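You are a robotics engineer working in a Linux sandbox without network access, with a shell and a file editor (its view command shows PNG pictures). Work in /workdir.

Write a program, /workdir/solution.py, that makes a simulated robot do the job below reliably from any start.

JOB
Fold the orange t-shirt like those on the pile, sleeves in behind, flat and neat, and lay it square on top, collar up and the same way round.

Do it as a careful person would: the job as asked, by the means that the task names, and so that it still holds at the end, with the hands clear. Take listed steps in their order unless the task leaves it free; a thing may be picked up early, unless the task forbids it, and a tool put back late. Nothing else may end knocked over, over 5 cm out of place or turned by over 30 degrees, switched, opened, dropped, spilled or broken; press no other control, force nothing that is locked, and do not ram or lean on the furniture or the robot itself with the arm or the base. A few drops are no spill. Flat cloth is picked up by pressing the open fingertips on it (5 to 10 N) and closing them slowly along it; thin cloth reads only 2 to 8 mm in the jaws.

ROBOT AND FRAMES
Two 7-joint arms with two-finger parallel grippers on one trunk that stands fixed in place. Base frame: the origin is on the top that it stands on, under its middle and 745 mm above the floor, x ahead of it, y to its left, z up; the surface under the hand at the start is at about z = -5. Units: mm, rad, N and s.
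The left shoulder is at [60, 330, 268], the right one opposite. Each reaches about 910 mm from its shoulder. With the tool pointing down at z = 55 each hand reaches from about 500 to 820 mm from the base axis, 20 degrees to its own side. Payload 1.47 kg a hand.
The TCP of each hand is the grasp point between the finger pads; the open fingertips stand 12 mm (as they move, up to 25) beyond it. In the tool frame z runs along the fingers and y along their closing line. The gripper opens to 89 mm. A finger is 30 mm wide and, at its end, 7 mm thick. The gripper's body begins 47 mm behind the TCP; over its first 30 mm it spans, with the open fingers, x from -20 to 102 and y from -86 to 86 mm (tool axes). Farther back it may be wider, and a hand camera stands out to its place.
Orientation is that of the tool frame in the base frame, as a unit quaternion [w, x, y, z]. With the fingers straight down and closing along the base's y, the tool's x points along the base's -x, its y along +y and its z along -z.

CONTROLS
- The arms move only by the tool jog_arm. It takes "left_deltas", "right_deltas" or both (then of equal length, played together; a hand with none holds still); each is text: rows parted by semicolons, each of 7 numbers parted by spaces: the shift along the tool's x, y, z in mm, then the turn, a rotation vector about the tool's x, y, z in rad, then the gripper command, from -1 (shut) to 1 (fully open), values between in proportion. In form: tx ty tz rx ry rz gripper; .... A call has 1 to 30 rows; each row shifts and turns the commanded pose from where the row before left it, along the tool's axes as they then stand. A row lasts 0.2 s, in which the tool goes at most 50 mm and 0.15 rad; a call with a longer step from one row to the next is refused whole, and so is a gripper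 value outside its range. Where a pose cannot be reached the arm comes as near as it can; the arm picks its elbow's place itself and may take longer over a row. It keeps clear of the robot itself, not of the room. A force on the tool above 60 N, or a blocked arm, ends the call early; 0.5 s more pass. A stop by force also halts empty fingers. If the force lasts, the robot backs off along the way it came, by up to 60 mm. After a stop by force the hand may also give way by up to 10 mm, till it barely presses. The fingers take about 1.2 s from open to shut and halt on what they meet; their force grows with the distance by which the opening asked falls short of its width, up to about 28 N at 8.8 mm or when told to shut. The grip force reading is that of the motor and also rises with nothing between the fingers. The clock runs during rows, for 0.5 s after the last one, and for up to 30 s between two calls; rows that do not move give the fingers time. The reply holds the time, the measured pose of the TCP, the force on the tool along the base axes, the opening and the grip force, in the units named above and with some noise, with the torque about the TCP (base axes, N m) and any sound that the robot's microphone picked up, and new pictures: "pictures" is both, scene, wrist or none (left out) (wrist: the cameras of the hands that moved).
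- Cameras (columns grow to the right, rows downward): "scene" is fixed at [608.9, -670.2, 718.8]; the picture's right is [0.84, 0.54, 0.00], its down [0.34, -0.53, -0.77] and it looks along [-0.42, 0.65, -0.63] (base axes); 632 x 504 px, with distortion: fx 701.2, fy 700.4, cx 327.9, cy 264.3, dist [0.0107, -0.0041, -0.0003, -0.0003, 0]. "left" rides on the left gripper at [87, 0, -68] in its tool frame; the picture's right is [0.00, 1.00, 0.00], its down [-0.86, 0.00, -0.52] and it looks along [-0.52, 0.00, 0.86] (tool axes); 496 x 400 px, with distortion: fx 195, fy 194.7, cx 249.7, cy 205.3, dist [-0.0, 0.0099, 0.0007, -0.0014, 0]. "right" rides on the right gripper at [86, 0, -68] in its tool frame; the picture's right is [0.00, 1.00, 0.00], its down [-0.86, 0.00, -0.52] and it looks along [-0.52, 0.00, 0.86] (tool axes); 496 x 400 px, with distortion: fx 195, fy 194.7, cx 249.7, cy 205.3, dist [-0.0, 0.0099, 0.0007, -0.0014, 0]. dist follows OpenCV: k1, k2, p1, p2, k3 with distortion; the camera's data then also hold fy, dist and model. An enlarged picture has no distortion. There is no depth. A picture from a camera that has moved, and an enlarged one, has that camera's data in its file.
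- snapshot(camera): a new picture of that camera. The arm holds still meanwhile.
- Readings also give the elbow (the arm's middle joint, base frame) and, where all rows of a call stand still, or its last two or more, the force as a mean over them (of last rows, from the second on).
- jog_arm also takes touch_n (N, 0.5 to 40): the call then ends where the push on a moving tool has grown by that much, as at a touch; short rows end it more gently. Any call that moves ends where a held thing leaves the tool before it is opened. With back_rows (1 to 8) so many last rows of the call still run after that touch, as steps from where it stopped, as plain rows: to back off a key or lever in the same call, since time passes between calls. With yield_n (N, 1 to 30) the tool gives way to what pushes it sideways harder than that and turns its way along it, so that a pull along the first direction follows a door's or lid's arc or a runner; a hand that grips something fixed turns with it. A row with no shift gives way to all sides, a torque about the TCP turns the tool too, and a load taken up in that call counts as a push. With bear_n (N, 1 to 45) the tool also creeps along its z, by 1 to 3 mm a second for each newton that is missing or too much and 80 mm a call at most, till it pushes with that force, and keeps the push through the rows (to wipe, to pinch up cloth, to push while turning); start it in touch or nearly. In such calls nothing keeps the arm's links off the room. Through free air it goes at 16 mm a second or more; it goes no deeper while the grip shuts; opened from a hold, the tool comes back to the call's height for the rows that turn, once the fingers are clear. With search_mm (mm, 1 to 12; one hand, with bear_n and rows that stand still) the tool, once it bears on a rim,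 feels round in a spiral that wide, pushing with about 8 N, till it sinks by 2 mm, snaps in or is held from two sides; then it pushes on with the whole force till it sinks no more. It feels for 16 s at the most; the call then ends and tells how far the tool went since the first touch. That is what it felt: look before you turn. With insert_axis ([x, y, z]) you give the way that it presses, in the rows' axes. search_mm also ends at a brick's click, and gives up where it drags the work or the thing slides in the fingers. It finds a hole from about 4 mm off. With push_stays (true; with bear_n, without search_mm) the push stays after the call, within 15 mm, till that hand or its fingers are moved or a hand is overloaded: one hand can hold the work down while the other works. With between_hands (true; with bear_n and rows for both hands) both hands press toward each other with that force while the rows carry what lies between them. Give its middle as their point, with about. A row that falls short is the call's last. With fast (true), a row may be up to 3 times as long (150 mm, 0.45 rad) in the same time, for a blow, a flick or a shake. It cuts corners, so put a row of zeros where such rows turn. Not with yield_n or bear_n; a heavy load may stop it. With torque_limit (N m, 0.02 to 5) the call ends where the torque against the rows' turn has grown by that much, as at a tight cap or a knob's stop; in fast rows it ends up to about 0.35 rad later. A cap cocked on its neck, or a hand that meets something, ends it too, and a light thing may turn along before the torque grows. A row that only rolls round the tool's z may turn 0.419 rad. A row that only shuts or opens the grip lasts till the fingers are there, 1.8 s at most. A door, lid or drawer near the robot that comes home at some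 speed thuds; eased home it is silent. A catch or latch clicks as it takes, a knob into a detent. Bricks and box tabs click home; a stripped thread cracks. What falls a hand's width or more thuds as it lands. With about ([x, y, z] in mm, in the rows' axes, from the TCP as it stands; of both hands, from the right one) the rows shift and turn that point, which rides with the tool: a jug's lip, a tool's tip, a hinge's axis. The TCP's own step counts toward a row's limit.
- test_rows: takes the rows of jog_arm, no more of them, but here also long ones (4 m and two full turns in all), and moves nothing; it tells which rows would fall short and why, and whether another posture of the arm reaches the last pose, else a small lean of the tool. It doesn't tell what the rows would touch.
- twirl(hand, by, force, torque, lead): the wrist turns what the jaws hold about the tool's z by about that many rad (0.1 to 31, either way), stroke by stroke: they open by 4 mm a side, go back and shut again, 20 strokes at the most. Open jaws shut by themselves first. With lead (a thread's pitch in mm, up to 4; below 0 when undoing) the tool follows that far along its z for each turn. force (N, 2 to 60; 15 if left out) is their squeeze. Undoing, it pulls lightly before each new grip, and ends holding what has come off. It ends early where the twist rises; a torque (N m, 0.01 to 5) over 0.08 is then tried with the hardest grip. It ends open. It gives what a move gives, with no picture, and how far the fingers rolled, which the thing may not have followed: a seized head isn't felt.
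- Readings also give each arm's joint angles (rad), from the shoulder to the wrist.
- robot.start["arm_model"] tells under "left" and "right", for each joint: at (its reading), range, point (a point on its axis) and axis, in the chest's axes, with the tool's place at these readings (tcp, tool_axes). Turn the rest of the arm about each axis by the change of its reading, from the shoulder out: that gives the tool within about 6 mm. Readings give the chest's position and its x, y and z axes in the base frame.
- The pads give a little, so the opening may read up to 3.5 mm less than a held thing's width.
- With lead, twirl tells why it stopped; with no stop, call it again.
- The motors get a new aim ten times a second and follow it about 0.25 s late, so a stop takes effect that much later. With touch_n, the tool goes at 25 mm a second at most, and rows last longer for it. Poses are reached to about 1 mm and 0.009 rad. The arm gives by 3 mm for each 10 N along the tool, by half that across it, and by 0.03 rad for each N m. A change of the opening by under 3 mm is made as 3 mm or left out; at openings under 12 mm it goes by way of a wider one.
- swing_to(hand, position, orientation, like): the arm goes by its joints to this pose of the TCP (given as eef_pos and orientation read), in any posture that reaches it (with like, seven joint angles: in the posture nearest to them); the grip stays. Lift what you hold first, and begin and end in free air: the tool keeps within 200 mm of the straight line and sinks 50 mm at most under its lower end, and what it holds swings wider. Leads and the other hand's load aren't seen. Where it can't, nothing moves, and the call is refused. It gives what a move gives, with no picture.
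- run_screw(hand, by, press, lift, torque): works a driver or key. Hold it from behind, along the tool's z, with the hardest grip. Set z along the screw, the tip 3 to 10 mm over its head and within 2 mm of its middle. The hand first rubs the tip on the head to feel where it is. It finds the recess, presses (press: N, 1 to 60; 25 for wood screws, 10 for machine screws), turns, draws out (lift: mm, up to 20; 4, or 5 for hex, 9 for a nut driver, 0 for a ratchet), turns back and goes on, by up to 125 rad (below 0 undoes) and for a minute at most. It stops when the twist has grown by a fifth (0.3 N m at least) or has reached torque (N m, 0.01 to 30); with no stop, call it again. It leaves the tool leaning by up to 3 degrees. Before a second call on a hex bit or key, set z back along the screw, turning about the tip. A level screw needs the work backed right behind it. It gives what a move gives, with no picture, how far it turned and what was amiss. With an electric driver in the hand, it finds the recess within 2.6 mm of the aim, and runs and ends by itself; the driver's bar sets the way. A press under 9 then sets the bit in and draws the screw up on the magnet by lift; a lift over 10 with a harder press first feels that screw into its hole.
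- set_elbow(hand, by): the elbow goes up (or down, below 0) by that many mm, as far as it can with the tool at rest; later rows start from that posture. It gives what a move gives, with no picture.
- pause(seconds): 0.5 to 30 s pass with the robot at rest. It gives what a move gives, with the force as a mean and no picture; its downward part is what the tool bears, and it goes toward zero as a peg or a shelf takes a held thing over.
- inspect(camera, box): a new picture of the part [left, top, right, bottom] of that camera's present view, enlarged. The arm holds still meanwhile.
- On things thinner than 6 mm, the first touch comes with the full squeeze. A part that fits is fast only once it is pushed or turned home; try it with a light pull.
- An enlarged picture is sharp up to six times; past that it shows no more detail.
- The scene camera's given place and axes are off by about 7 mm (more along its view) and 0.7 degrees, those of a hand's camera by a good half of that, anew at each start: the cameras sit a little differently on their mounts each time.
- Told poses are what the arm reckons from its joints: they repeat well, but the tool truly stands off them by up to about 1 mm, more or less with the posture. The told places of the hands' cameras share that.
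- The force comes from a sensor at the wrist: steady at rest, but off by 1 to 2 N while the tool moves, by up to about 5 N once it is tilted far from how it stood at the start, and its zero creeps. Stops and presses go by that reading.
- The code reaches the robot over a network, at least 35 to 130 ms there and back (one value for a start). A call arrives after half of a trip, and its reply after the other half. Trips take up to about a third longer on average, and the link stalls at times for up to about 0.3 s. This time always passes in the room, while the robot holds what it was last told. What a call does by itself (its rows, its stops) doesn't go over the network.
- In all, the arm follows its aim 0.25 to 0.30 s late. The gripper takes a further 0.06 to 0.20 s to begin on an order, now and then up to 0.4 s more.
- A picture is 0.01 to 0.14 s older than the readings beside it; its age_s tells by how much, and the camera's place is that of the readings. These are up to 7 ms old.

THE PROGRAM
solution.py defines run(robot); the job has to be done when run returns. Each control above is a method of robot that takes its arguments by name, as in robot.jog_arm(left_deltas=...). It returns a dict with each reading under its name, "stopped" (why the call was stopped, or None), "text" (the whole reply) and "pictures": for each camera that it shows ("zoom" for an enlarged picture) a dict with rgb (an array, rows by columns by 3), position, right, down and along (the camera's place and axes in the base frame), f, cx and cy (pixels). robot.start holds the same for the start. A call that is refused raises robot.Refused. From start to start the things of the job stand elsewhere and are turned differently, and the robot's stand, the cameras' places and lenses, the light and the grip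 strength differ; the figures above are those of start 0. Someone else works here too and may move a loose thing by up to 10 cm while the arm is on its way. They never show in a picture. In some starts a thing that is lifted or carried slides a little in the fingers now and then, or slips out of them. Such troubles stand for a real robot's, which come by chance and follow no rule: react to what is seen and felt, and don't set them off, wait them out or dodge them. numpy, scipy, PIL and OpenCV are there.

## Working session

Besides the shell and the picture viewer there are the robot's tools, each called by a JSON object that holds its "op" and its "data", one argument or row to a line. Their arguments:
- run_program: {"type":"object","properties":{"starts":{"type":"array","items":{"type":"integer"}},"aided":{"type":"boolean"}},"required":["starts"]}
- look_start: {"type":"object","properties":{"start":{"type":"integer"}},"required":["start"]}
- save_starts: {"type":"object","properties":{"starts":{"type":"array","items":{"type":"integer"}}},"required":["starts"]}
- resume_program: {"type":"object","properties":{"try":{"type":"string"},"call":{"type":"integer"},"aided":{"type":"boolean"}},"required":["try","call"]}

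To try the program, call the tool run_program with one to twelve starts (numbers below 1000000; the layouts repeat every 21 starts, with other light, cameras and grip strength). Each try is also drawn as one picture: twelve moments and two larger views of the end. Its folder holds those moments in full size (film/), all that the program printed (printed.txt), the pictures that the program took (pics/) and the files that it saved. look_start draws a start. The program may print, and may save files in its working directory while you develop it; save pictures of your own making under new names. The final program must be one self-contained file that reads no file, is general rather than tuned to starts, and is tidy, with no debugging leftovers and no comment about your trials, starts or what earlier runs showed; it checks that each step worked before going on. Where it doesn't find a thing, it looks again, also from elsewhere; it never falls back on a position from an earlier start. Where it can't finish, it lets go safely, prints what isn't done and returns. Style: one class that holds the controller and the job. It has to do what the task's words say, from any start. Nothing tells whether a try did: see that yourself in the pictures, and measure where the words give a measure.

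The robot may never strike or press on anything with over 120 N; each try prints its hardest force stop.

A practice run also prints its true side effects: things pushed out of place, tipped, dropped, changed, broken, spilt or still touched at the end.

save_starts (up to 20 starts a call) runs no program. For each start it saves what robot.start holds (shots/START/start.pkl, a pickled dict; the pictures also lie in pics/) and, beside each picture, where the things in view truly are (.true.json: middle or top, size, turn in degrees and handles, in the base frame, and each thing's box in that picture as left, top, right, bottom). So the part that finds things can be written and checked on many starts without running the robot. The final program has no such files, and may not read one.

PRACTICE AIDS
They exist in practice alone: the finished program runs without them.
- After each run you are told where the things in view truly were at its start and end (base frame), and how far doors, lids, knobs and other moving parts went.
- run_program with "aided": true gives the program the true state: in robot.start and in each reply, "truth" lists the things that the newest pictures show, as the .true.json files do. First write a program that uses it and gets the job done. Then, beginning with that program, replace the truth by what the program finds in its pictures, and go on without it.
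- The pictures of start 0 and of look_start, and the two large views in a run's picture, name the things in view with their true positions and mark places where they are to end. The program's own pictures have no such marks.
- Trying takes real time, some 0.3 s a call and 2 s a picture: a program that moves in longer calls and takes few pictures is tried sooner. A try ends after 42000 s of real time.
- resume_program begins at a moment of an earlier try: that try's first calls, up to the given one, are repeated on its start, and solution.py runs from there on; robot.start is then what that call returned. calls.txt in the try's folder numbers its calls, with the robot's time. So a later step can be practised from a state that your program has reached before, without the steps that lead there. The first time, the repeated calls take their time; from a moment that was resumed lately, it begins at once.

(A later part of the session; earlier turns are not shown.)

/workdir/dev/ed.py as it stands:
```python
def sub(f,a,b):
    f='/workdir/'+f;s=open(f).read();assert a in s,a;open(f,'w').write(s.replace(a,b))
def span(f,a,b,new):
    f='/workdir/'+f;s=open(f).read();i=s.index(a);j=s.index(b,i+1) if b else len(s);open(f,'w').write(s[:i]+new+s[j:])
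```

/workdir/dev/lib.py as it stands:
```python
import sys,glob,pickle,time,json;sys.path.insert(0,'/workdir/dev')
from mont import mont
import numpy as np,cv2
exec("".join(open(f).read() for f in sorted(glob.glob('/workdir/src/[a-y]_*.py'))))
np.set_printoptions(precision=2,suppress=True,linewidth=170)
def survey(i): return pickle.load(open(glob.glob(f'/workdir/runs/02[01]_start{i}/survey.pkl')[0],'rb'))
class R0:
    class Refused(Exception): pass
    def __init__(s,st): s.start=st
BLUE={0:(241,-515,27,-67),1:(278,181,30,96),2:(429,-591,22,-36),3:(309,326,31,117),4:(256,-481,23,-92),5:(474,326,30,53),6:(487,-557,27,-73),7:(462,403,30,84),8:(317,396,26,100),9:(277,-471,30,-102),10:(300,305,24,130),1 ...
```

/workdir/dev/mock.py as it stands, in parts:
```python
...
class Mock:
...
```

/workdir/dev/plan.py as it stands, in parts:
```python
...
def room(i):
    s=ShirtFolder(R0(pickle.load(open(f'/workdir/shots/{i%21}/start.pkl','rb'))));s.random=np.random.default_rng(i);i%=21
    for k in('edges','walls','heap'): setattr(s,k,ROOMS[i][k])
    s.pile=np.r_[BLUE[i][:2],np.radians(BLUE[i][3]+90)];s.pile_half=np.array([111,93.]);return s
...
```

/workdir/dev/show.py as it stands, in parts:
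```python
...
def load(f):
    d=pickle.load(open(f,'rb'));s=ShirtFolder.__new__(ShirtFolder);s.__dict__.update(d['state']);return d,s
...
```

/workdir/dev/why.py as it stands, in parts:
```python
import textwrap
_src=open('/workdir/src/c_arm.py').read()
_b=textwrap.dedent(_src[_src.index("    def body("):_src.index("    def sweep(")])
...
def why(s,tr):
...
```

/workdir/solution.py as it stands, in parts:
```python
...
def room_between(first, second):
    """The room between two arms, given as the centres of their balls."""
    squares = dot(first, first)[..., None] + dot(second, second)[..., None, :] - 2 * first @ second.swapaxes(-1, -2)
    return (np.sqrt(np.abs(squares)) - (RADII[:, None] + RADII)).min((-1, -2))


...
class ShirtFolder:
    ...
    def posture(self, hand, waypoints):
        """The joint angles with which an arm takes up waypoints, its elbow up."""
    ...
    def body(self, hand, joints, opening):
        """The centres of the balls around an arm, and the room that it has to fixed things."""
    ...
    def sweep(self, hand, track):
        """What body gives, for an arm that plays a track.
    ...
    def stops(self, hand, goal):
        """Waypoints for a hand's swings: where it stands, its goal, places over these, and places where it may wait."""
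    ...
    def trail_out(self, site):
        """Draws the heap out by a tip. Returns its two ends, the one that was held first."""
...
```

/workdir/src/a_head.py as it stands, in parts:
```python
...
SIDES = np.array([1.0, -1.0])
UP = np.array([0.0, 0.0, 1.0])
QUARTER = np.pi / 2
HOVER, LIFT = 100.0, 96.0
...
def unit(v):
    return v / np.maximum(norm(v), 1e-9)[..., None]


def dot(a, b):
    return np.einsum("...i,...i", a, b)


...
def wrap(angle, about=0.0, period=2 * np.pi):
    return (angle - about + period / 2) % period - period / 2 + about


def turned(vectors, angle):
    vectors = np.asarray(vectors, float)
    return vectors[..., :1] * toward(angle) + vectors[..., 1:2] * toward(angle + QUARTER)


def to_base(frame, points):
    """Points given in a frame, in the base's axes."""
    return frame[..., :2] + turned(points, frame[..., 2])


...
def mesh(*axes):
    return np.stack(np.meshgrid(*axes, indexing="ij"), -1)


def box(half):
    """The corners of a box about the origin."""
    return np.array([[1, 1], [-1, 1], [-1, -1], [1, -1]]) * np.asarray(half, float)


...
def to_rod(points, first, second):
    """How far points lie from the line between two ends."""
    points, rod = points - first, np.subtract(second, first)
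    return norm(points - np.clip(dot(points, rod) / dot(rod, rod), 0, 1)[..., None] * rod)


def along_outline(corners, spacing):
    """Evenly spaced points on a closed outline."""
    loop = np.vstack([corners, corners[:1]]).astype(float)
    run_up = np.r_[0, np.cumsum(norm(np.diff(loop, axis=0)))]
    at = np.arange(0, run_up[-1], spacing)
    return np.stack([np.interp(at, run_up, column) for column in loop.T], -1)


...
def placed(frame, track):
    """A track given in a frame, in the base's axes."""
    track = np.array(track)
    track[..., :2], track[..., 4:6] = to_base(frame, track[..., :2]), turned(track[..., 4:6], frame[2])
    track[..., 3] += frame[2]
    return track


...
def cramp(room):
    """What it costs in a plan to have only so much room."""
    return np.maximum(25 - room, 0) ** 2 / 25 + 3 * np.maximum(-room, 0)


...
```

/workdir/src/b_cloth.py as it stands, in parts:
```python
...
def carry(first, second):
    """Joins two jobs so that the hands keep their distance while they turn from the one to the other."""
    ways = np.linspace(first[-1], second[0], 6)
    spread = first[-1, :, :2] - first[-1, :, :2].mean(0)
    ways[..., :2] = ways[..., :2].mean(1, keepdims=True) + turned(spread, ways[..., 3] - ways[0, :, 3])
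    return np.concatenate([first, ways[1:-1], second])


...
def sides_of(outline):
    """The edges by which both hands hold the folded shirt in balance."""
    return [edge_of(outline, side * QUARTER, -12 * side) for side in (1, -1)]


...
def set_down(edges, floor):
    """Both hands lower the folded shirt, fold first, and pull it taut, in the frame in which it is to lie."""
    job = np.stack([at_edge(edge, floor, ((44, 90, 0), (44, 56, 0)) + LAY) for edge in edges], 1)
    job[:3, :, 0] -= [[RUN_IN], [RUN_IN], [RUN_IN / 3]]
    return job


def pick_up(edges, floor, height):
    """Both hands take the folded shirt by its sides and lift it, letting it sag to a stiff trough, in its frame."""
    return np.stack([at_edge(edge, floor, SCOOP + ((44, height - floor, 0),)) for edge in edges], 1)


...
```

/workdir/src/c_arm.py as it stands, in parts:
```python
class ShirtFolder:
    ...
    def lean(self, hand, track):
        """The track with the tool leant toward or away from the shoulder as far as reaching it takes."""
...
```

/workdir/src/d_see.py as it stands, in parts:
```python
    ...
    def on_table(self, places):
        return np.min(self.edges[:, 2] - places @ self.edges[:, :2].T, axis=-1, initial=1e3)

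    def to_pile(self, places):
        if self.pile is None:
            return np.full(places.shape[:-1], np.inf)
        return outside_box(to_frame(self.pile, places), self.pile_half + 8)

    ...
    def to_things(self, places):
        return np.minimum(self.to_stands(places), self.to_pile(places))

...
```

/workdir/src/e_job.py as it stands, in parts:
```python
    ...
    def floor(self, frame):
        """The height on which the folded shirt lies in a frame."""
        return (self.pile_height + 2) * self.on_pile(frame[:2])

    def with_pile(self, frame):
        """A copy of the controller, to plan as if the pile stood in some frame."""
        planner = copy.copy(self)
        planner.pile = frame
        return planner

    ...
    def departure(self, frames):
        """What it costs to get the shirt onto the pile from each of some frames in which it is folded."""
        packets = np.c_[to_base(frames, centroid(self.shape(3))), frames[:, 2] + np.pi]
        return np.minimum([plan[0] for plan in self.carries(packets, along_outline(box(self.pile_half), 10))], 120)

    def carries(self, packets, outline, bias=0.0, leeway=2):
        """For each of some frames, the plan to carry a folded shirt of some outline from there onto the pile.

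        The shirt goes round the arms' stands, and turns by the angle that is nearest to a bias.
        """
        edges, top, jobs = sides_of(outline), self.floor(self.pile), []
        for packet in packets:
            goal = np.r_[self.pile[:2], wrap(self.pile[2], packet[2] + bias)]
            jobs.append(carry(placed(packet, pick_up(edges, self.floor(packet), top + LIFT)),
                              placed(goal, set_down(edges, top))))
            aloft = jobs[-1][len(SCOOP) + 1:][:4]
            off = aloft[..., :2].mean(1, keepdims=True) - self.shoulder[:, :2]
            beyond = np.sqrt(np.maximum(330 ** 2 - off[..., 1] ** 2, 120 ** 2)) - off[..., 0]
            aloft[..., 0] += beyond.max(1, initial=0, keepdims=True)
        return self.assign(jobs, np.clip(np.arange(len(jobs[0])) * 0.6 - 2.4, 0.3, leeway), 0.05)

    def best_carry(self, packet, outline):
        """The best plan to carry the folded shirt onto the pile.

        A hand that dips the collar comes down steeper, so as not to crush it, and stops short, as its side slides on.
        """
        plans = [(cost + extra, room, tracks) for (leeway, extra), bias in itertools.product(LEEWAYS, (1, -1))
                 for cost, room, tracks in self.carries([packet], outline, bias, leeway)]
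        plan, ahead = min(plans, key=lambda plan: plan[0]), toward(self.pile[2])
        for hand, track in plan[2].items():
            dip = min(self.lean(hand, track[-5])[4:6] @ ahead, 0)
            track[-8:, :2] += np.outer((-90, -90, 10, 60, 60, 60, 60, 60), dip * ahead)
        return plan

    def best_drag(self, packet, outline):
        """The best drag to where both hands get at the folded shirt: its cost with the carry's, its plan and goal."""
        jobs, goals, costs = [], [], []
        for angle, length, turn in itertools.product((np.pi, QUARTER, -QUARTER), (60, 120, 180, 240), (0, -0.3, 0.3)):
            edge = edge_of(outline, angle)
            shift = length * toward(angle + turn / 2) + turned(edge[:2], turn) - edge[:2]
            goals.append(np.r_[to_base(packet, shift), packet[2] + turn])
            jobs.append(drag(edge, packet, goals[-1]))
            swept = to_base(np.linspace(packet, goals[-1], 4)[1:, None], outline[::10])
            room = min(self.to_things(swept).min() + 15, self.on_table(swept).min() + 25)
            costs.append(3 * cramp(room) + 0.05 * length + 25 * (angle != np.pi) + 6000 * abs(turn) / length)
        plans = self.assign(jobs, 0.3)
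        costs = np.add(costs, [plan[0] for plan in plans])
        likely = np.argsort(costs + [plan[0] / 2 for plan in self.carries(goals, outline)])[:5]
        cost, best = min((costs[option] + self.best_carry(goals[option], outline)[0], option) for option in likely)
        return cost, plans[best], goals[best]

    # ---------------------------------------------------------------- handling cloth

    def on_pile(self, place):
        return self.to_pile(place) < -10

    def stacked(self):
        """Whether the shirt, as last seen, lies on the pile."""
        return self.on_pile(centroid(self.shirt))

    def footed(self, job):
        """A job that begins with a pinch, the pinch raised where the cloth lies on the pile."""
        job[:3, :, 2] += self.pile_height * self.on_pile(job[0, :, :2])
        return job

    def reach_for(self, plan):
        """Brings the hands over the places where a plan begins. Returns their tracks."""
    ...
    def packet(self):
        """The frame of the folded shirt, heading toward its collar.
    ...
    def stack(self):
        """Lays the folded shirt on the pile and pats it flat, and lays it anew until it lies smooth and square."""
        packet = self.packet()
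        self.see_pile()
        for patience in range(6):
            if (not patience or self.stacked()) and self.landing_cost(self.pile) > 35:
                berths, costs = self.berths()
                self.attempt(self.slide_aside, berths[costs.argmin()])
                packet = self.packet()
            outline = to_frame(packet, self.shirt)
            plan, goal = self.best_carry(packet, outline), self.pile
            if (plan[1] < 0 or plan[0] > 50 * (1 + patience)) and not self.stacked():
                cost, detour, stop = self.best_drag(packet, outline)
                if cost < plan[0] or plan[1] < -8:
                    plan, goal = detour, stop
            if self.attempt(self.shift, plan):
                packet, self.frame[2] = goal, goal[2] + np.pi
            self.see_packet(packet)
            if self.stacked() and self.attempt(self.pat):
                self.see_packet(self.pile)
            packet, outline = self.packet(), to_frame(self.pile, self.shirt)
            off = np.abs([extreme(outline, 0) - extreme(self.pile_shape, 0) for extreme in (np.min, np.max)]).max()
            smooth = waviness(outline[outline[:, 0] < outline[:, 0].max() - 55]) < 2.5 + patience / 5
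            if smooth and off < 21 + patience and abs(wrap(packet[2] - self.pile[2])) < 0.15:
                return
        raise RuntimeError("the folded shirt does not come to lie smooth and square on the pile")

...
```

View /workdir/dev/m.png

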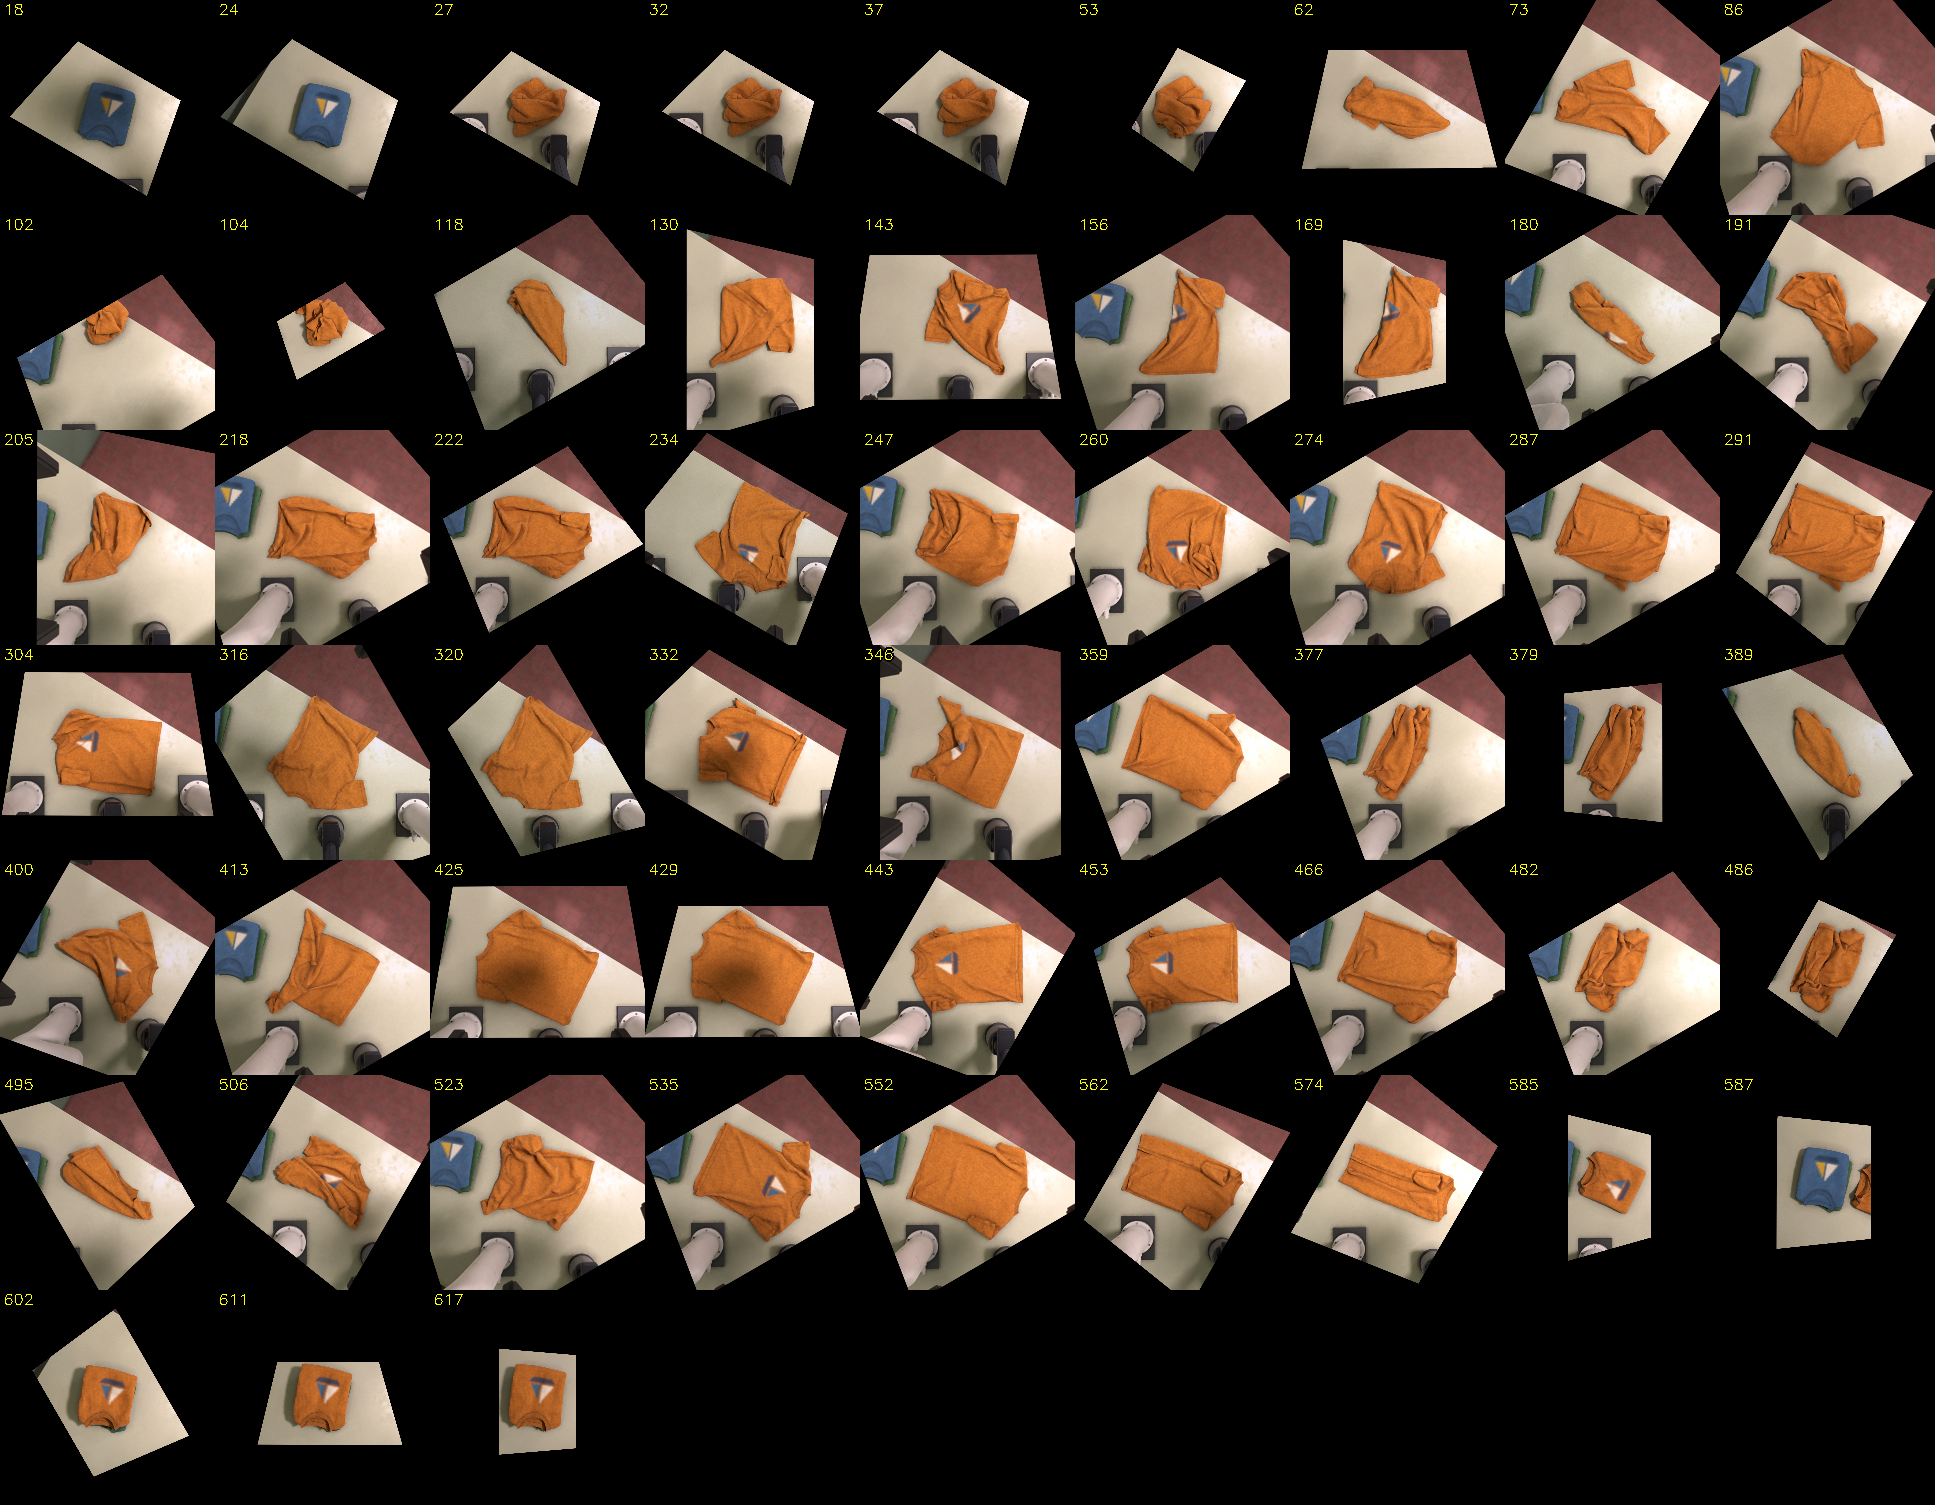

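```bash
cd /workdir && grep -H "TROUBLE" runs/0[678]*/log.txt | cut -c6-150 | grep -v "out of shape\|lie square" | tail -24; for r in 077_start245 079_start42014 080_start63014; do grep "HOLD\|SITE" runs/$r/log.txt | head -9 | cut -c1-170 | sed 's/\[[^]]*\] //'; done; sed -n '41,80p' dev/dry.py; sed -n '1,200p' dev/mock.py | head -60; sed -n '27,53p;86,102p' runs/092_start126014/calls.txt | xargs
```

```text
078_start21017/log.txt:#176 [7168s t=689.3] TROUBLE free_hem: the fingers did not catch the cloth
078_start21018/log.txt:#92 [2846s t=None] TROUBLE fold_and_stack: forced
078_start21019/log.txt:#107 [3089s t=None] TROUBLE fold_and_stack: forced
079_start42002/log.txt:#120 [3773s t=None] TROUBLE shift: the arms have no room for the next step
079_start42003/log.txt:#71 [3597s t=341.2] TROUBLE free_hem: stopped in row 4 (right hand): the held thing left the tool; the commanded pose is n
079_start42015/log.txt:#57 [2266s t=269.2] TROUBLE turn_over: there is no free way for the arms
079_start42015/log.txt:#59 [2270s t=271.6] TROUBLE fold_and_stack: there is no free way for the arms
079_start42015/log.txt:#61 [2291s t=274.5] TROUBLE fold_and_stack: there is no free way for the arms
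079_start42015/log.txt:#63 [2324s t=294.6] TROUBLE fold_and_stack: there is no free way for the arms
079_start42015/log.txt:#65 [2359s t=314.9] TROUBLE fold_and_stack: there is no free way for the arms
079_start42015/log.txt:#67 [2395s t=335.8] TROUBLE fold_and_stack: there is no free way for the arms
079_start42015/log.txt:#69 [2412s t=357.2] TROUBLE slide_pile: there is no free way for the arms
079_start42015/log.txt:#71 [2416s t=360.1] TROUBLE slide_pile: there is no free way for the arms
079_start42015/log.txt:#73 [2420s t=363.2] TROUBLE slide_pile: there is no free way for the arms
079_start42015/log.txt:#75 [2423s t=366.2] TROUBLE slide_pile: there is no free way for the arms
080_start63014/log.txt:#28 [511s t=140.6] TROUBLE free_hem: there is no free way for the arms
080_start63018/log.txt:#112 [3541s t=None] TROUBLE shift: the arms have no room for the next step
080_start63018/log.txt:#126 [3781s t=None] TROUBLE shift: the arms have no room for the next step
080_start63018/log.txt:#142 [4030s t=None] TROUBLE shift: the arms have no room for the next step
080_start63018/log.txt:#159 [4225s t=None] TROUBLE shift: the arms have no room for the next step
080_start63018/log.txt:#175 [4420s t=None] TROUBLE shift: the arms have no room for the next step
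080_start63018/log.txt:#313 [6865s t=1105.4] TROUBLE shift: stopped in row 21 (right hand): the arm was blocked (forearm on something outside); t
080_start63018/log.txt:#327 [7192s t=1149.7] TROUBLE shift: stopped in row 21 (right hand): the arm was blocked (forearm on something outside); t
080_start63018/log.txt:#341 [7580s t=1194.6] TROUBLE shift: stopped in row 15 (right hand): the arm was blocked (forearm on something outside); t
#17 SITE folding_site cost=278 [390.09 316.05   4.29] 86s
#17 HOLD room=27 cost=0 1:[361.0, 264.0] yaw=1.3 tilt=0.38,0.38 j3=0.0
#23 SITE folding_site cost=199 [390.   330.     4.32] 103s
#26 SITE staging_site cost=52 [505.1  162.28   2.95] 83s
#26 SITE trail_out cost=19 [503.23 247.56   4.18] 44s
#26 HOLD room=23 cost=0 1:[60.0, 147.0] yaw=-0.6 tilt=0.00,0.00 j3=0.0
#38 HOLD room=13 cost=11 1:[257.0, -144.0] yaw=1.1 tilt=0.03,0.03 j3=0.1 0:[455.0, 226.0] yaw=-2.4 tilt=0.21,0.21 j3=0.2
#49 SITE folding_site cost=224 [390.   330.     4.32] 32s
#49 HOLD room=17 cost=8 1:[445.0, 7.0] yaw=1.2 tilt=0.05,0.39 j3=0.0 0:[522.0, 273.0] yaw=1.3 tilt=0.06,0.47 j3=0.0
#17 SITE folding_site cost=299 [390.49 316.67   4.33] 78s
#17 HOLD room=27 cost=0 1:[363.0, 263.0] yaw=1.3 tilt=0.38,0.38 j3=0.0
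#23 SITE folding_site cost=219 [380.01 325.41   4.37] 80s
#27 SITE staging_site cost=52 [283.55 -63.93   1.72] 33s
#27 SITE trail_out cost=28 [547.26 175.09   3.33] 21s
#27 HOLD room=23 cost=0 1:[61.0, 146.0] yaw=-0.6 tilt=0.00,0.00 j3=0.0
#39 HOLD room=4 cost=24 0:[99.0, 92.0] yaw=0.4 tilt=0.14,0.14 j3=-0.6 1:[497.0, 225.0] yaw=3.2 tilt=0.04,0.04 j3=0.3
#50 SITE folding_site cost=164 [390.   330.     4.32] 19s
#50 HOLD room=16 cost=6 1:[94.0, -58.0] yaw=0.0 tilt=0.04,0.40 j3=-0.0 0:[374.0, -28.0] yaw=0.1 tilt=0.04,0.52 j3=0.0
#18 SITE folding_site cost=286 [377.72 322.49   4.32] 82s
#18 HOLD room=27 cost=0 1:[360.0, 262.0] yaw=1.3 tilt=0.38,0.38 j3=0.0
#24 SITE folding_site cost=235 [382.4  311.73   4.32] 84s
#27 SITE staging_site cost=53 [478.13 165.94   2.89] 75s
#27 SITE trail_out cost=19 [403.97 240.44   4.48] 44s
#27 HOLD room=21 cost=1 1:[61.0, 147.0] yaw=2.7 tilt=0.00,0.00 j3=0.0
#32 SITE staging_site cost=63 [304.56 -34.47   1.95] 60s
#32 SITE trail_out cost=33 [540.83 273.18   3.66] 19s
#32 HOLD room=19 cost=4 1:[60.0, 146.0] yaw=-0.6 tilt=0.17,0.17 j3=-0.0
        def warmth(shots,centre,half,height):
            cells=centre+mesh(*[np.linspace(-half,half,500)]*2);w=np.zeros((500,500),np.float32)
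            def fill(p,v): cv2.fillPoly(w,[((p-centre+half)*499/2/half).round().astype(np.int32)[:,::-1]],v)
            fill(to_base(P,[(107,87),(-107,87),(-107,-87),(107,-87),(107,-45),(95,0),(107,45)]),-.6);fill(s.fake,1)
            if s.up: fill(centroid(s.fake)+box((20,20)),0)
            return cells,w
        s.warmth=warmth;out=ShirtFolder.look(s,places,height);del s.warmth;return out
def one(n):
    os.makedirs(f'/tmp/mock/start{n}',exist_ok=True);os.chdir(f'/tmp/mock/start{n}')
    m=mock.Mock(n);m.nw=8;s=Dry(Tap(m));s.i=n%21;s.vary(n);s.drawn=[];t0=time.time()
    try: s.do_job()
    except SystemError: pass
    P=np.array(m.path);B=[s.body(h,P[:,1+7*h:8+7*h],P[:,15+h]) for h in HANDS];r=np.array([B[0][1],B[1][1],room_between(B[0][0],B[1][0])])
    print(n,'t',m.st['t'],'calls',m.n,'cpu',round(time.time()-t0),'rooms',*[l.split('room=')[1].split()[0]+'/'+l.split('cost=')[1].split()[0] for l in open('log.txt') if 'HOLD' in l],'sites',*[l.split('cost=')[1].split()[0] for l in open('log.txt') if 'SITE' in l],'least',r.min(1).round(),P[r.argmin(1),0],flush=True)
    im=np.full((280,400,3),255,np.uint8)
    def px(p): p=np.asarray(p);return np.c_[(800-p[:,1])/4,(880-p[:,0])/4].astype(np.int32)
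    P=mesh(880-4*np.arange(280.),800-4*np.arange(400.));im[np.minimum(s.on_table(P),s.to_things(P))<0]=190
    im[(s.walls[:,2]-P@s.walls[:,:2].T).min(-1)<0]=(90,140,90)
    def draw(p,c,closed=True): cv2.polylines(im,[px(p)],closed,c,1,cv2.LINE_AA)
    draw(to_base(s.pile,[(0,0),(110,0)]),(255,0,0))
    for k,(o,t) in enumerate(s.drawn):
        if k<3 or k in(len(s.drawn)-1,len(s.drawn)-4): draw(o,[(0,0,0),(200,200,0),(200,0,200),(0,120,255)][min(k,3)])
    for h,t in (t if s.drawn else {}).items():
        draw(t,(0,160,0),False)
    return im
if __name__=='__main__':
    import multiprocessing as mp
    L=list(map(int,sys.argv[1:])) or range(20)
    mont(mp.Pool(2).map(one,L,1),'/workdir/dev/m.png',5,labels=list(map(str,L)))
"""dry run: kinematic stand-in that returns canned pictures"""
import sys,os,pickle,json,copy,runpy,numpy as np
from scipy.spatial.transform import Rotation as Rot
sys.path.insert(0,'/workdir/dev')
import base
class Mock:
    class Refused(Exception): pass
    def __init__(s,n):
        s.start=pickle.load(open(f'/workdir/shots/{n%21}/start.pkl','rb'))
        s.start['truth']=json.load(open(f'/workdir/shots/{n%21}/pics/000_scene.true.json'))['things']
        s.st=copy.deepcopy(s.start)
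        base.truth(s.st)['own_corners']=[[470,100,0],[400,140,0],[400,-100,290],[400,-200,0]] if n<21 else [[470,100,0],[400,140,0],[420,160,0],[400,-200,0]]
        s.k={h:base.Kin(s.start['arm_model'][h],np.array(s.start['chest position'])) for h in base.HANDS};s.q={h:np.array(s.start[h+'_joint angles']) for h in base.HANDS};s.n=0;s.path=[]
    def check(s,poses):
        for h,(p,R) in poses.items():
            s.q[h],e=s.k[h].ik(p,R,s.q[h],1.0);s.st[h+'_joint angles']=list(s.q[h])
            if e>0.01 and s.warn!=(s.n,h): s.warn=(s.n,h);print('call',s.n,h,'unreachable',p.round(),s.q[h].round(2))
        s.path.append([s.n,*s.q['left'],*s.q['right'],s.st['left_opening'],s.st['right_opening']])
    warn=None
    def R(s,h): q=s.st[h+'_orientation'];return Rot.from_quat([*q[1:],q[0]]).as_matrix()
    def set(s,h,p,R):
        q=Rot.from_matrix(R).as_quat();s.st[h+'_orientation']=[q[3],*q[:3]];s.st[h+'_eef_pos']=list(map(float,p))
        pic=s.st['pictures'][h];pic['position']=p+R@[87,0,-68];pic['right']=R[:,1];pic['down']=R@[-.857,0,-.515];pic['along']=R@[-.515,0,.857]
    def out(s): return copy.deepcopy(s.st)
    def fake(s,own,neck): t=base.truth(s.st);t['own_corners']=own;t['neck']=neck
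    def jog_arm(s,**k):
        s.n+=1;tr={}
        for h in('left','right'):
            if h+'_deltas' in k:
                p,R=np.array(s.st[h+'_eef_pos']),s.R(h);rows=k[h+'_deltas'].split(';');assert len(rows)<=30
                for r in rows:
                    v=np.array(r.split(),float);m=3 if k.get('fast') else 1
                    assert np.linalg.norm(v[:3])<=50*m and abs(v[6])<=1,v
                    assert np.linalg.norm(v[3:6])<=.15*m or (np.abs(v[[0,1,2,3,4]]).max()==0 and abs(v[5])<.419),v
                    p=p+R@v[:3];R=R@Rot.from_rotvec(v[3:6]).as_matrix();tr.setdefault(h,[]).append((p,R))
                s.set(h,p,R);s.st[h+'_opening']=max(4.5,(v[6]+1)*44.5)
        for i in range(len(rows)): s.check({h:t[i] for h,t in tr.items()})
        s.st['t']=round(s.st['t']+.5+.2*len(rows),1);return s.out()
    def swing_to(s,hand,position,orientation,like=None):
        s.n+=1
        for q in np.linspace(s.q[hand],like,20): s.q[hand]=q;s.check({})
        s.check({hand:(np.array(position),Rot.from_quat([*orientation[1:],orientation[0]]).as_matrix())});s.st['t']=round(s.st['t']+2,1)
        s.set(hand,np.array(position),Rot.from_quat([*orientation[1:],orientation[0]]).as_matrix());return s.out()
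    def snapshot(s,camera): return s.out()
    def pause(s,seconds): return s.out()
    def inspect(s,camera,box): o=s.out();o['pictures']['zoom']=o['pictures'][camera];return o
if __name__=='__main__':
    for n in sys.argv[1:]:
        os.makedirs(f'/tmp/mock/start{n}',exist_ok=True);os.chdir(f'/tmp/mock/start{n}')
        m=Mock(int(n));runpy.run_path('/workdir/solution.py')['run'](m);print(n,'ok',m.st['t'])
27 114.7 s inspect 28 142.4 s jog_arm 29 144.6 s jog_arm 30 145.4 s jog_arm 31 146.7 s swing_to 32 146.8 s inspect 33 173.4 s jog_arm 34 176.0 s jog_arm 35 176.8 s jog_arm 36 178.2 s swing_to 37 178.2 s inspect 38 204.0 s jog_arm 39 207.4 s swing_to 40 209.3 s swing_to 41 212.3 s swing_to 42 214.8 s swing_to 43 216.2 s jog_arm 44 224.4 s jog_arm 45 227.0 s jog_arm 46 230.0 s jog_arm 47 233.1 s jog_arm 48 234.5 s jog_arm 49 236.5 s swing_to 50 238.9 s swing_to 51 240.5 s swing_to 52 242.8 s swing_to 53 242.9 s inspect 86 380.5 s inspect 87 395.6 s jog_arm 88 398.6 s swing_to 89 400.9 s swing_to 90 402.4 s jog_arm 91 410.6 s jog_arm 92 414.9 s jog_arm 93 417.3 s jog_arm 94 422.3 s jog_arm 95 428.9 s jog_arm 96 433.9 s jog_arm 97 436.8 s jog_arm 98 438.2 s jog_arm 99 441.1 s swing_to 100 443.4 s swing_to 101 445.0 s jog_arm 102 445.0 s inspect
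```

```bash
cd /workdir && cmp solution.py old/final_092.py && cat > dev/t14.py <<'EOF'
import sys;sys.path.insert(0,'/workdir/dev')
from plan import *
import mock
from functools import partial
class Stop(Exception): pass
def one(n):
    s=room(n);m=mock.Mock(n);s.robot=m;s.shirt=s.heap
    if n%21==14:
        d=pickle.load(open('/workdir/runs/080_start63014/02_spread.pkl','rb'))['state']
        for k in('pile','pile_half','pile_height','edges','walls','table_z'): setattr(s,k,d[k])
    site=np.array([[478.13,165.94,2.89],[304.56,-34.47,1.95],[505.1,162.28,2.95]])[n//21%3]
    def reach_for(plan):
        (h,t),=plan[2].items();o=1-h
        st=s.stops(o,s.state[o]);w,_=s.body(o,s.posture(o,st[1:]),89)
        b=room_between(s.sweep(h,t)[0][:,None],w)
        print(n,f'hand {h} at {t[0,:2].round()} yaw {t[0,3]:.1f} cost {plan[0]:.0f} room {plan[1]:.0f}',why(s,plan[2]),'| wait',b.min(0)[4:].round(),'at',b.argmin(0)[4:],flush=True);raise Stop
    s.reach_for=reach_for
    try: s.trail_out(site)
    except Stop: pass
import multiprocessing as mp
mp.Pool(2).map(one,[14+21*k for k in range(int(sys.argv[1]))],1)
EOF
time python3 dev/t14.py 8
```

```text
multiprocessing.pool.RemoteTraceback: 
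"""
Traceback (most recent call last):
  File "/workdir/dev/t14.py", line 9, in one
    d=pickle.load(open('/workdir/runs/080_start63014/02_spread.pkl','rb'))['state']
                  ~~~~^^^^^^^^^^^^^^^^^^^^^^^^^^^^^^^^^^^^^^^^^^^^^^^^^^^
FileNotFoundError: [Errno 2] No such file or directory: '/workdir/runs/080_start63014/02_spread.pkl'
"""

The above exception was the direct cause of the following exception:

Traceback (most recent call last):
  File "/workdir/dev/t14.py", line 21, in <module>
    mp.Pool(2).map(one,[14+21*k for k in range(int(sys.argv[1]))],1)
    ~~~~~~~~~~~~~~^^^^^^^^^^^^^^^^^^^^^^^^^^^^^^^^^^^^^^^^^^^^^^^^^^
FileNotFoundError: [Errno 2] No such file or directory: '/workdir/runs/080_start63014/02_spread.pkl'

real	0m1.011s
user	0m0.560s
sys	0m0.210s
```

```bash
cd /workdir && sed -i 's/02_spread/03_spread/' dev/t14.py && time python3 dev/t14.py 8
```

```text
14 hand 1 at [ 55. 135.] yaw -0.5 cost 2 room 19 R:edge0@4/40=17 | wait [-39. -47.  -3. -13. -13. -26.  49.   9.  -6.] at [11 13 13  8  7  8  9  9  8]
35 hand 1 at [ 55. 135.] yaw -0.5 cost 1 room 20 R:edge0@4/40=19 | wait [-38. -43.   3. -12. -13. -25.  51.  11.  -5.] at [11 13 13  8  7  8  9  9  8]
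77 hand 1 at [ 55. 135.] yaw -0.6 cost 1 room 21  | wait [-25. -17.   6.  -6.  -9. -20.  64.  20.   3.] at [10 13  6  7  7  7  9  8  8]
56 hand 1 at [ 55. 135.] yaw -0.5 cost 1 room 20 R:edge0@5/40=19 | wait [-34. -40.   9.  -7.  -3. -15.  56.  16.  -0.] at [11 13  6  8  7  8  9  9  8]
98 hand 1 at [ 55. 135.] yaw -0.5 cost 0 room 24  | wait [-27. -21.   4.  -7. -13. -19.  63.  20.   1.] at [12 13  6  7  7  8  9  8  8]
119 hand 1 at [ 55. 135.] yaw 2.6 cost 1 room 21  | wait [-32. -36. -33. -51. -46. -23.   4. -31. -53.] at [11 13  8  9  9  8 10  9  9]
140 hand 1 at [ 55. 135.] yaw 2.6 cost 1 room 20  | wait [-41. -33. -34. -48. -42. -26.  12. -29. -51.] at [12 14  8  9  9  9 10  9  9]
161 hand 1 at [ 55. 135.] yaw -0.5 cost 1 room 21 R:edge0@4/40=20 | wait [-32. -38.   4.  -8. -13. -23.  56.  16.  -2.] at [10 13  6  8  7  8  9  8  8]
real	0m43.299s
user	1m16.199s
sys	0m7.495s
```

```bash
cd /workdir && SUB='to_rod(centres, other, other + 550 * UP) - 72=>to_rod(centres, other + 100 * UP, other + 520 * UP) - 100' python3 dev/t14.py 8; cat > dev/t18.py <<'EOF'
import sys;sys.path.insert(0,'/workdir/dev')
from plan import *
def tw(s,plan):
    T=[s.lean(h,t) for h,t in plan[2].items()];a=turned(unit(T[0][:,:2]-T[1][:,:2]),-QUARTER)
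    d=[dot(t[:,4:6],a) for t in T];return f'cost {plan[0]:.0f} room {plan[1]:.0f} dips pick {d[0][4]:.2f} {d[1][4]:.2f} land {d[0][-5]:.2f} {d[1][-5]:.2f}'
def one(n):
    s=room(n);s.pile=np.array([175,-88,-.14]);s.pile_height=38;s.table_z=-10;s.pile_shape=along_outline(box(s.pile_half-3),2)
    pk=np.array([[280,235,2.9],[270,190,2.75]][n//21%2],float);o=along_outline(box((110,88)),2);s.shirt=to_base(pk,o);out=[]
    for b in ([175,-88,-.14],[187,-37,-.05]):
        p=s.with_pile(np.array(b));out.append(f'{n} pile {b} '+tw(p,p.best_carry(pk,o)))
    for b in ([225,53,-.14],[241,100,-.14]):
        p=s.with_pile(np.array(b));c,plan,g=p.best_drag(pk,o)
        out.append(f'{n} pile {b} drag {c:.0f} ({plan[0]:.0f}) to {g.round(1)} gap {p.to_pile(to_base(g,o)).min():.0f} '+tw(p,p.best_carry(g,o)))
    return "\n".join(out)
if __name__=='__main__':
    import multiprocessing as mp
    print("\n".join(mp.Pool(2).map(one,[18,39],1)))
EOF
time python3 dev/t18.py
```

```text
14 hand 1 at [ 55. 135.] yaw -0.5 cost 1 room 20 R:edge0@4/40=19 | wait [-39. -47.   0. -13. -13. -26.  50.   9.  -6.] at [11 13 13  8  7  8  9  9  8]
35 hand 1 at [ 55. 135.] yaw -0.5 cost 1 room 20 R:edge0@4/40=19 | wait [-34. -40.   4.  -9. -13. -23.  55.  16.  -2.] at [10 13  6  8  7  8  9  8  8]
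56 hand 1 at [ 55. 135.] yaw -0.5 cost 0 room 22  | wait [-32. -27.   4.  -7. -13. -21.  60.  18.  -0.] at [11 14  6  8  7  8  9  8  8]
77 hand 1 at [ 55. 135.] yaw -0.5 cost 2 room 18 R:edge0@4/41=17 | wait [-45. -54.   4. -11. -13. -25.  53.  12.  -4.] at [11 14  6  8  7  8  9  9  8]
119 hand 1 at [ 55. 135.] yaw -0.5 cost 1 room 20 R:edge0@5/41=19 | wait [-36. -45.  11.  -5.   1. -10.  58.  18.   2.] at [11 14  6  8  7  8  9  9  8]
98 hand 1 at [ 55. 135.] yaw -0.5 cost 1 room 21 R:edge0@4/41=20 | wait [-40. -43.   4.  -9. -13. -23.  56.  15.  -2.] at [11 14  6  8  7  8  9  9  8]
140 hand 1 at [ 55. 135.] yaw -0.8 cost 2 room 21  | wait [-42. -31.  12.  -3.  -3. -13.  60.  20.   4.] at [12 14  6  8  7  8  9  9  8]
161 hand 1 at [ 55. 135.] yaw -0.5 cost 1 room 21 R:edge0@4/40=20 | wait [-37. -42.   4. -12. -13. -25.  52.  11.  -5.] at [11 14  6  8  7  8  9  9  8]
18 pile [175, -88, -0.14] cost 66 room 16 dips pick -0.06 0.07 land 0.40 -0.49
18 pile [187, -37, -0.05] cost 61 room 14 dips pick -0.03 0.06 land 0.23 -0.50
18 pile [225, 53, -0.14] drag 96 (0) to [308.7 351.5   2.9] gap 109 cost 65 room 11 dips pick -0.04 0.07 land 0.26 -0.52
18 pile [241, 100, -0.14] drag 106 (0) to [337.4 468.    2.9] gap 180 cost 69 room 11 dips pick -0.05 0.06 land 0.32 -0.48
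39 pile [175, -88, -0.14] cost 60 room 16 dips pick -0.05 0.05 land 0.39 -0.42
39 pile [187, -37, -0.05] cost 62 room 14 dips pick -0.05 0.06 land 0.37 -0.48
39 pile [225, 53, -0.14] drag 105 (0) to [361.6 411.8   2.8] gap 168 cost 63 room 9 dips pick -0.03 0.05 land 0.27 -0.44
39 pile [241, 100, -0.14] drag 391 (0) to [301.9 429.3   3. ] gap 140 cost 63 room 12 dips pick -0.04 0.07 land 0.23 -0.51
real	2m5.526s
user	4m3.919s
sys	0m2.752s
```

```bash
cd /workdir && for r in runs/07[789]_* runs/080_*; do echo -n "${r##*start}:$(grep -m1 PACKET $r/log.txt | sed 's/.*PACKET \[[^]]*\] //' | cut -d' ' -f1) "; done; echo; python3 - <<'EOF'
import sys;sys.path.insert(0,'dev')
from ed import *
sub('src/c_arm.py','to_rod(centres, other, other + 550 * UP) - 72','to_rod(centres, other + 100 * UP, other + 520 * UP) - 100')
span('src/e_job.py','        return np.minimum([plan[0] for plan in self.carries(packets','            aloft = jobs[-1]','''        plans = self.carries(packets, self.pile, along_outline(box(self.pile_half), 10))
        return np.minimum([plan[0] for plan in plans], 120)

    def carries(self, starts, goals, outline, bias=0.0, leeway=2):
        """The plans to carry a folded shirt of some outline from one or several frames to one or several others.

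        The shirt goes round the arms' stands, and turns by the angle that is nearest to a bias.
        """
        edges, top, jobs = sides_of(outline), self.floor(self.pile), []
        for start, goal in itertools.product(np.atleast_2d(starts), np.atleast_2d(goals)):
            goal = np.r_[goal[:2], wrap(goal[2], start[2] + bias)]
            jobs.append(carry(placed(start, pick_up(edges, self.floor(start), top + LIFT)),
                              placed(goal, set_down(edges, self.floor(goal)))))
''')
sub('src/e_job.py','self.carries([packet], outline, bias, leeway)','self.carries(packet, self.pile, outline, bias, leeway)')
sub('src/e_job.py','self.carries(goals, outline)','self.carries(goals, self.pile, outline)')
sub('src/e_job.py','''        return cost, plans[best], goals[best]
''','''        return cost, plans[best], goals[best]

    def best_turn(self, packet, outline):
        """The same for setting it down on the table after a quarter turn, so that the arms need not cross."""
        shifts = np.arange(-180, 181, 60)
        goals = packet + mesh(shifts, shifts, QUARTER * SIDES).reshape(-1, 3)
        rims = to_base(goals[:, None], outline[::10])
        costs = 3 * cramp(np.minimum(self.to_things(rims), self.on_table(rims)).min(1) - 10)
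        goals, costs = goals[np.argsort(costs)[:60]], np.sort(costs)[:60]

        def both_ways(stops):
            return zip(self.carries(packet, stops, outline, 0, 1), self.carries(stops, self.pile, outline, 0, 1))

        likely = np.argsort(costs + [first[0] + second[0] for first, second in both_ways(goals)])[:5]
        return min(((costs[option] + first[0] + second[0], first, goals[option])
                    for option in likely for first, second in both_ways(goals[option])), key=lambda option: option[0])
''')
sub('src/e_job.py','''                cost, detour, stop = self.best_drag(packet, outline)
''','''                detours = [self.best_drag] + [self.best_turn] * int(abs(wrap(packet[2] - self.pile[2])) > 2.4)
                cost, detour, stop = min((best(packet, outline) for best in detours), key=lambda option: option[0])
''')
sub('dev/t18.py','    for b in ([225,53,-.14],[241,100,-.14]):','    for b in ([175,-88,-.14],[187,-37,-.05]):')
sub('dev/t18.py','p.best_drag(pk,o)','p.best_turn(pk,o);out.append("   first "+tw(p,plan))')
EOF
time python3 dev/t18.py
```

```text
232:1.60 233:-2.07 234:1.18 236:-1.38 237:-1.55 241:1.16 243: 245:-1.74 246:-1.73 247:1.39 249: 250: 21000:0.68 21002:-2.07 21005:-1.27 21006:-0.87 21007:-1.85 21009:1.00 21012:1.90 21013:-1.92 21017:-0.87 21018:2.87 21019:1.18 21023:-1.56 20:1.68 42001:1.61 42002:-2.33 42003:1.19 42004:1.12 42008:-2.13 42009:0.87 42010:1.06 42011:-2.08 42014:-1.51 42015: 42016:1.31 63000:-1.34 63002:-2.11 63005:-1.32 63006:-0.94 63011:-2.14 63012:1.71 63014:-1.80 63015:-2.16 63016:1.40 63017:1.67 63018:-0.93 63019:1.22 
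18 pile [175, -88, -0.14] cost 66 room 16 dips pick -0.06 0.07 land 0.40 -0.49
18 pile [187, -37, -0.05] cost 61 room 14 dips pick -0.03 0.06 land 0.23 -0.50
   first cost 11 room 12 dips pick 0.01 -0.00 land -0.00 -0.05
18 pile [175, -88, -0.14] drag 73 (11) to [460.  115.    1.3] gap 53 cost 45 room 20 dips pick 0.00 -0.02 land 0.37 -0.25
   first cost 9 room 19 dips pick 0.00 0.00 land -0.05 -0.01
18 pile [187, -37, -0.05] drag 63 (9) to [460.   55.    1.3] gap 42 cost 45 room 16 dips pick 0.03 0.01 land 0.19 -0.29
39 pile [175, -88, -0.14] cost 60 room 16 dips pick -0.05 0.05 land 0.39 -0.42
39 pile [187, -37, -0.05] cost 62 room 14 dips pick -0.05 0.06 land 0.37 -0.48
   first cost 27 room 6 dips pick -0.02 0.01 land 0.02 -0.01
39 pile [175, -88, -0.14] drag 181 (27) to [330.  190.    4.3] gap 79 cost 131 room -2 dips pick 0.04 -0.00 land -0.46 -0.24
   first cost 11 room 12 dips pick -0.00 0.00 land -0.02 0.02
39 pile [187, -37, -0.05] drag 55 (11) to [450.  190.    1.2] gap 65 cost 45 room 18 dips pick 0.01 0.01 land 0.28 -0.30
real	0m53.815s
user	1m39.719s
sys	0m3.415s
```

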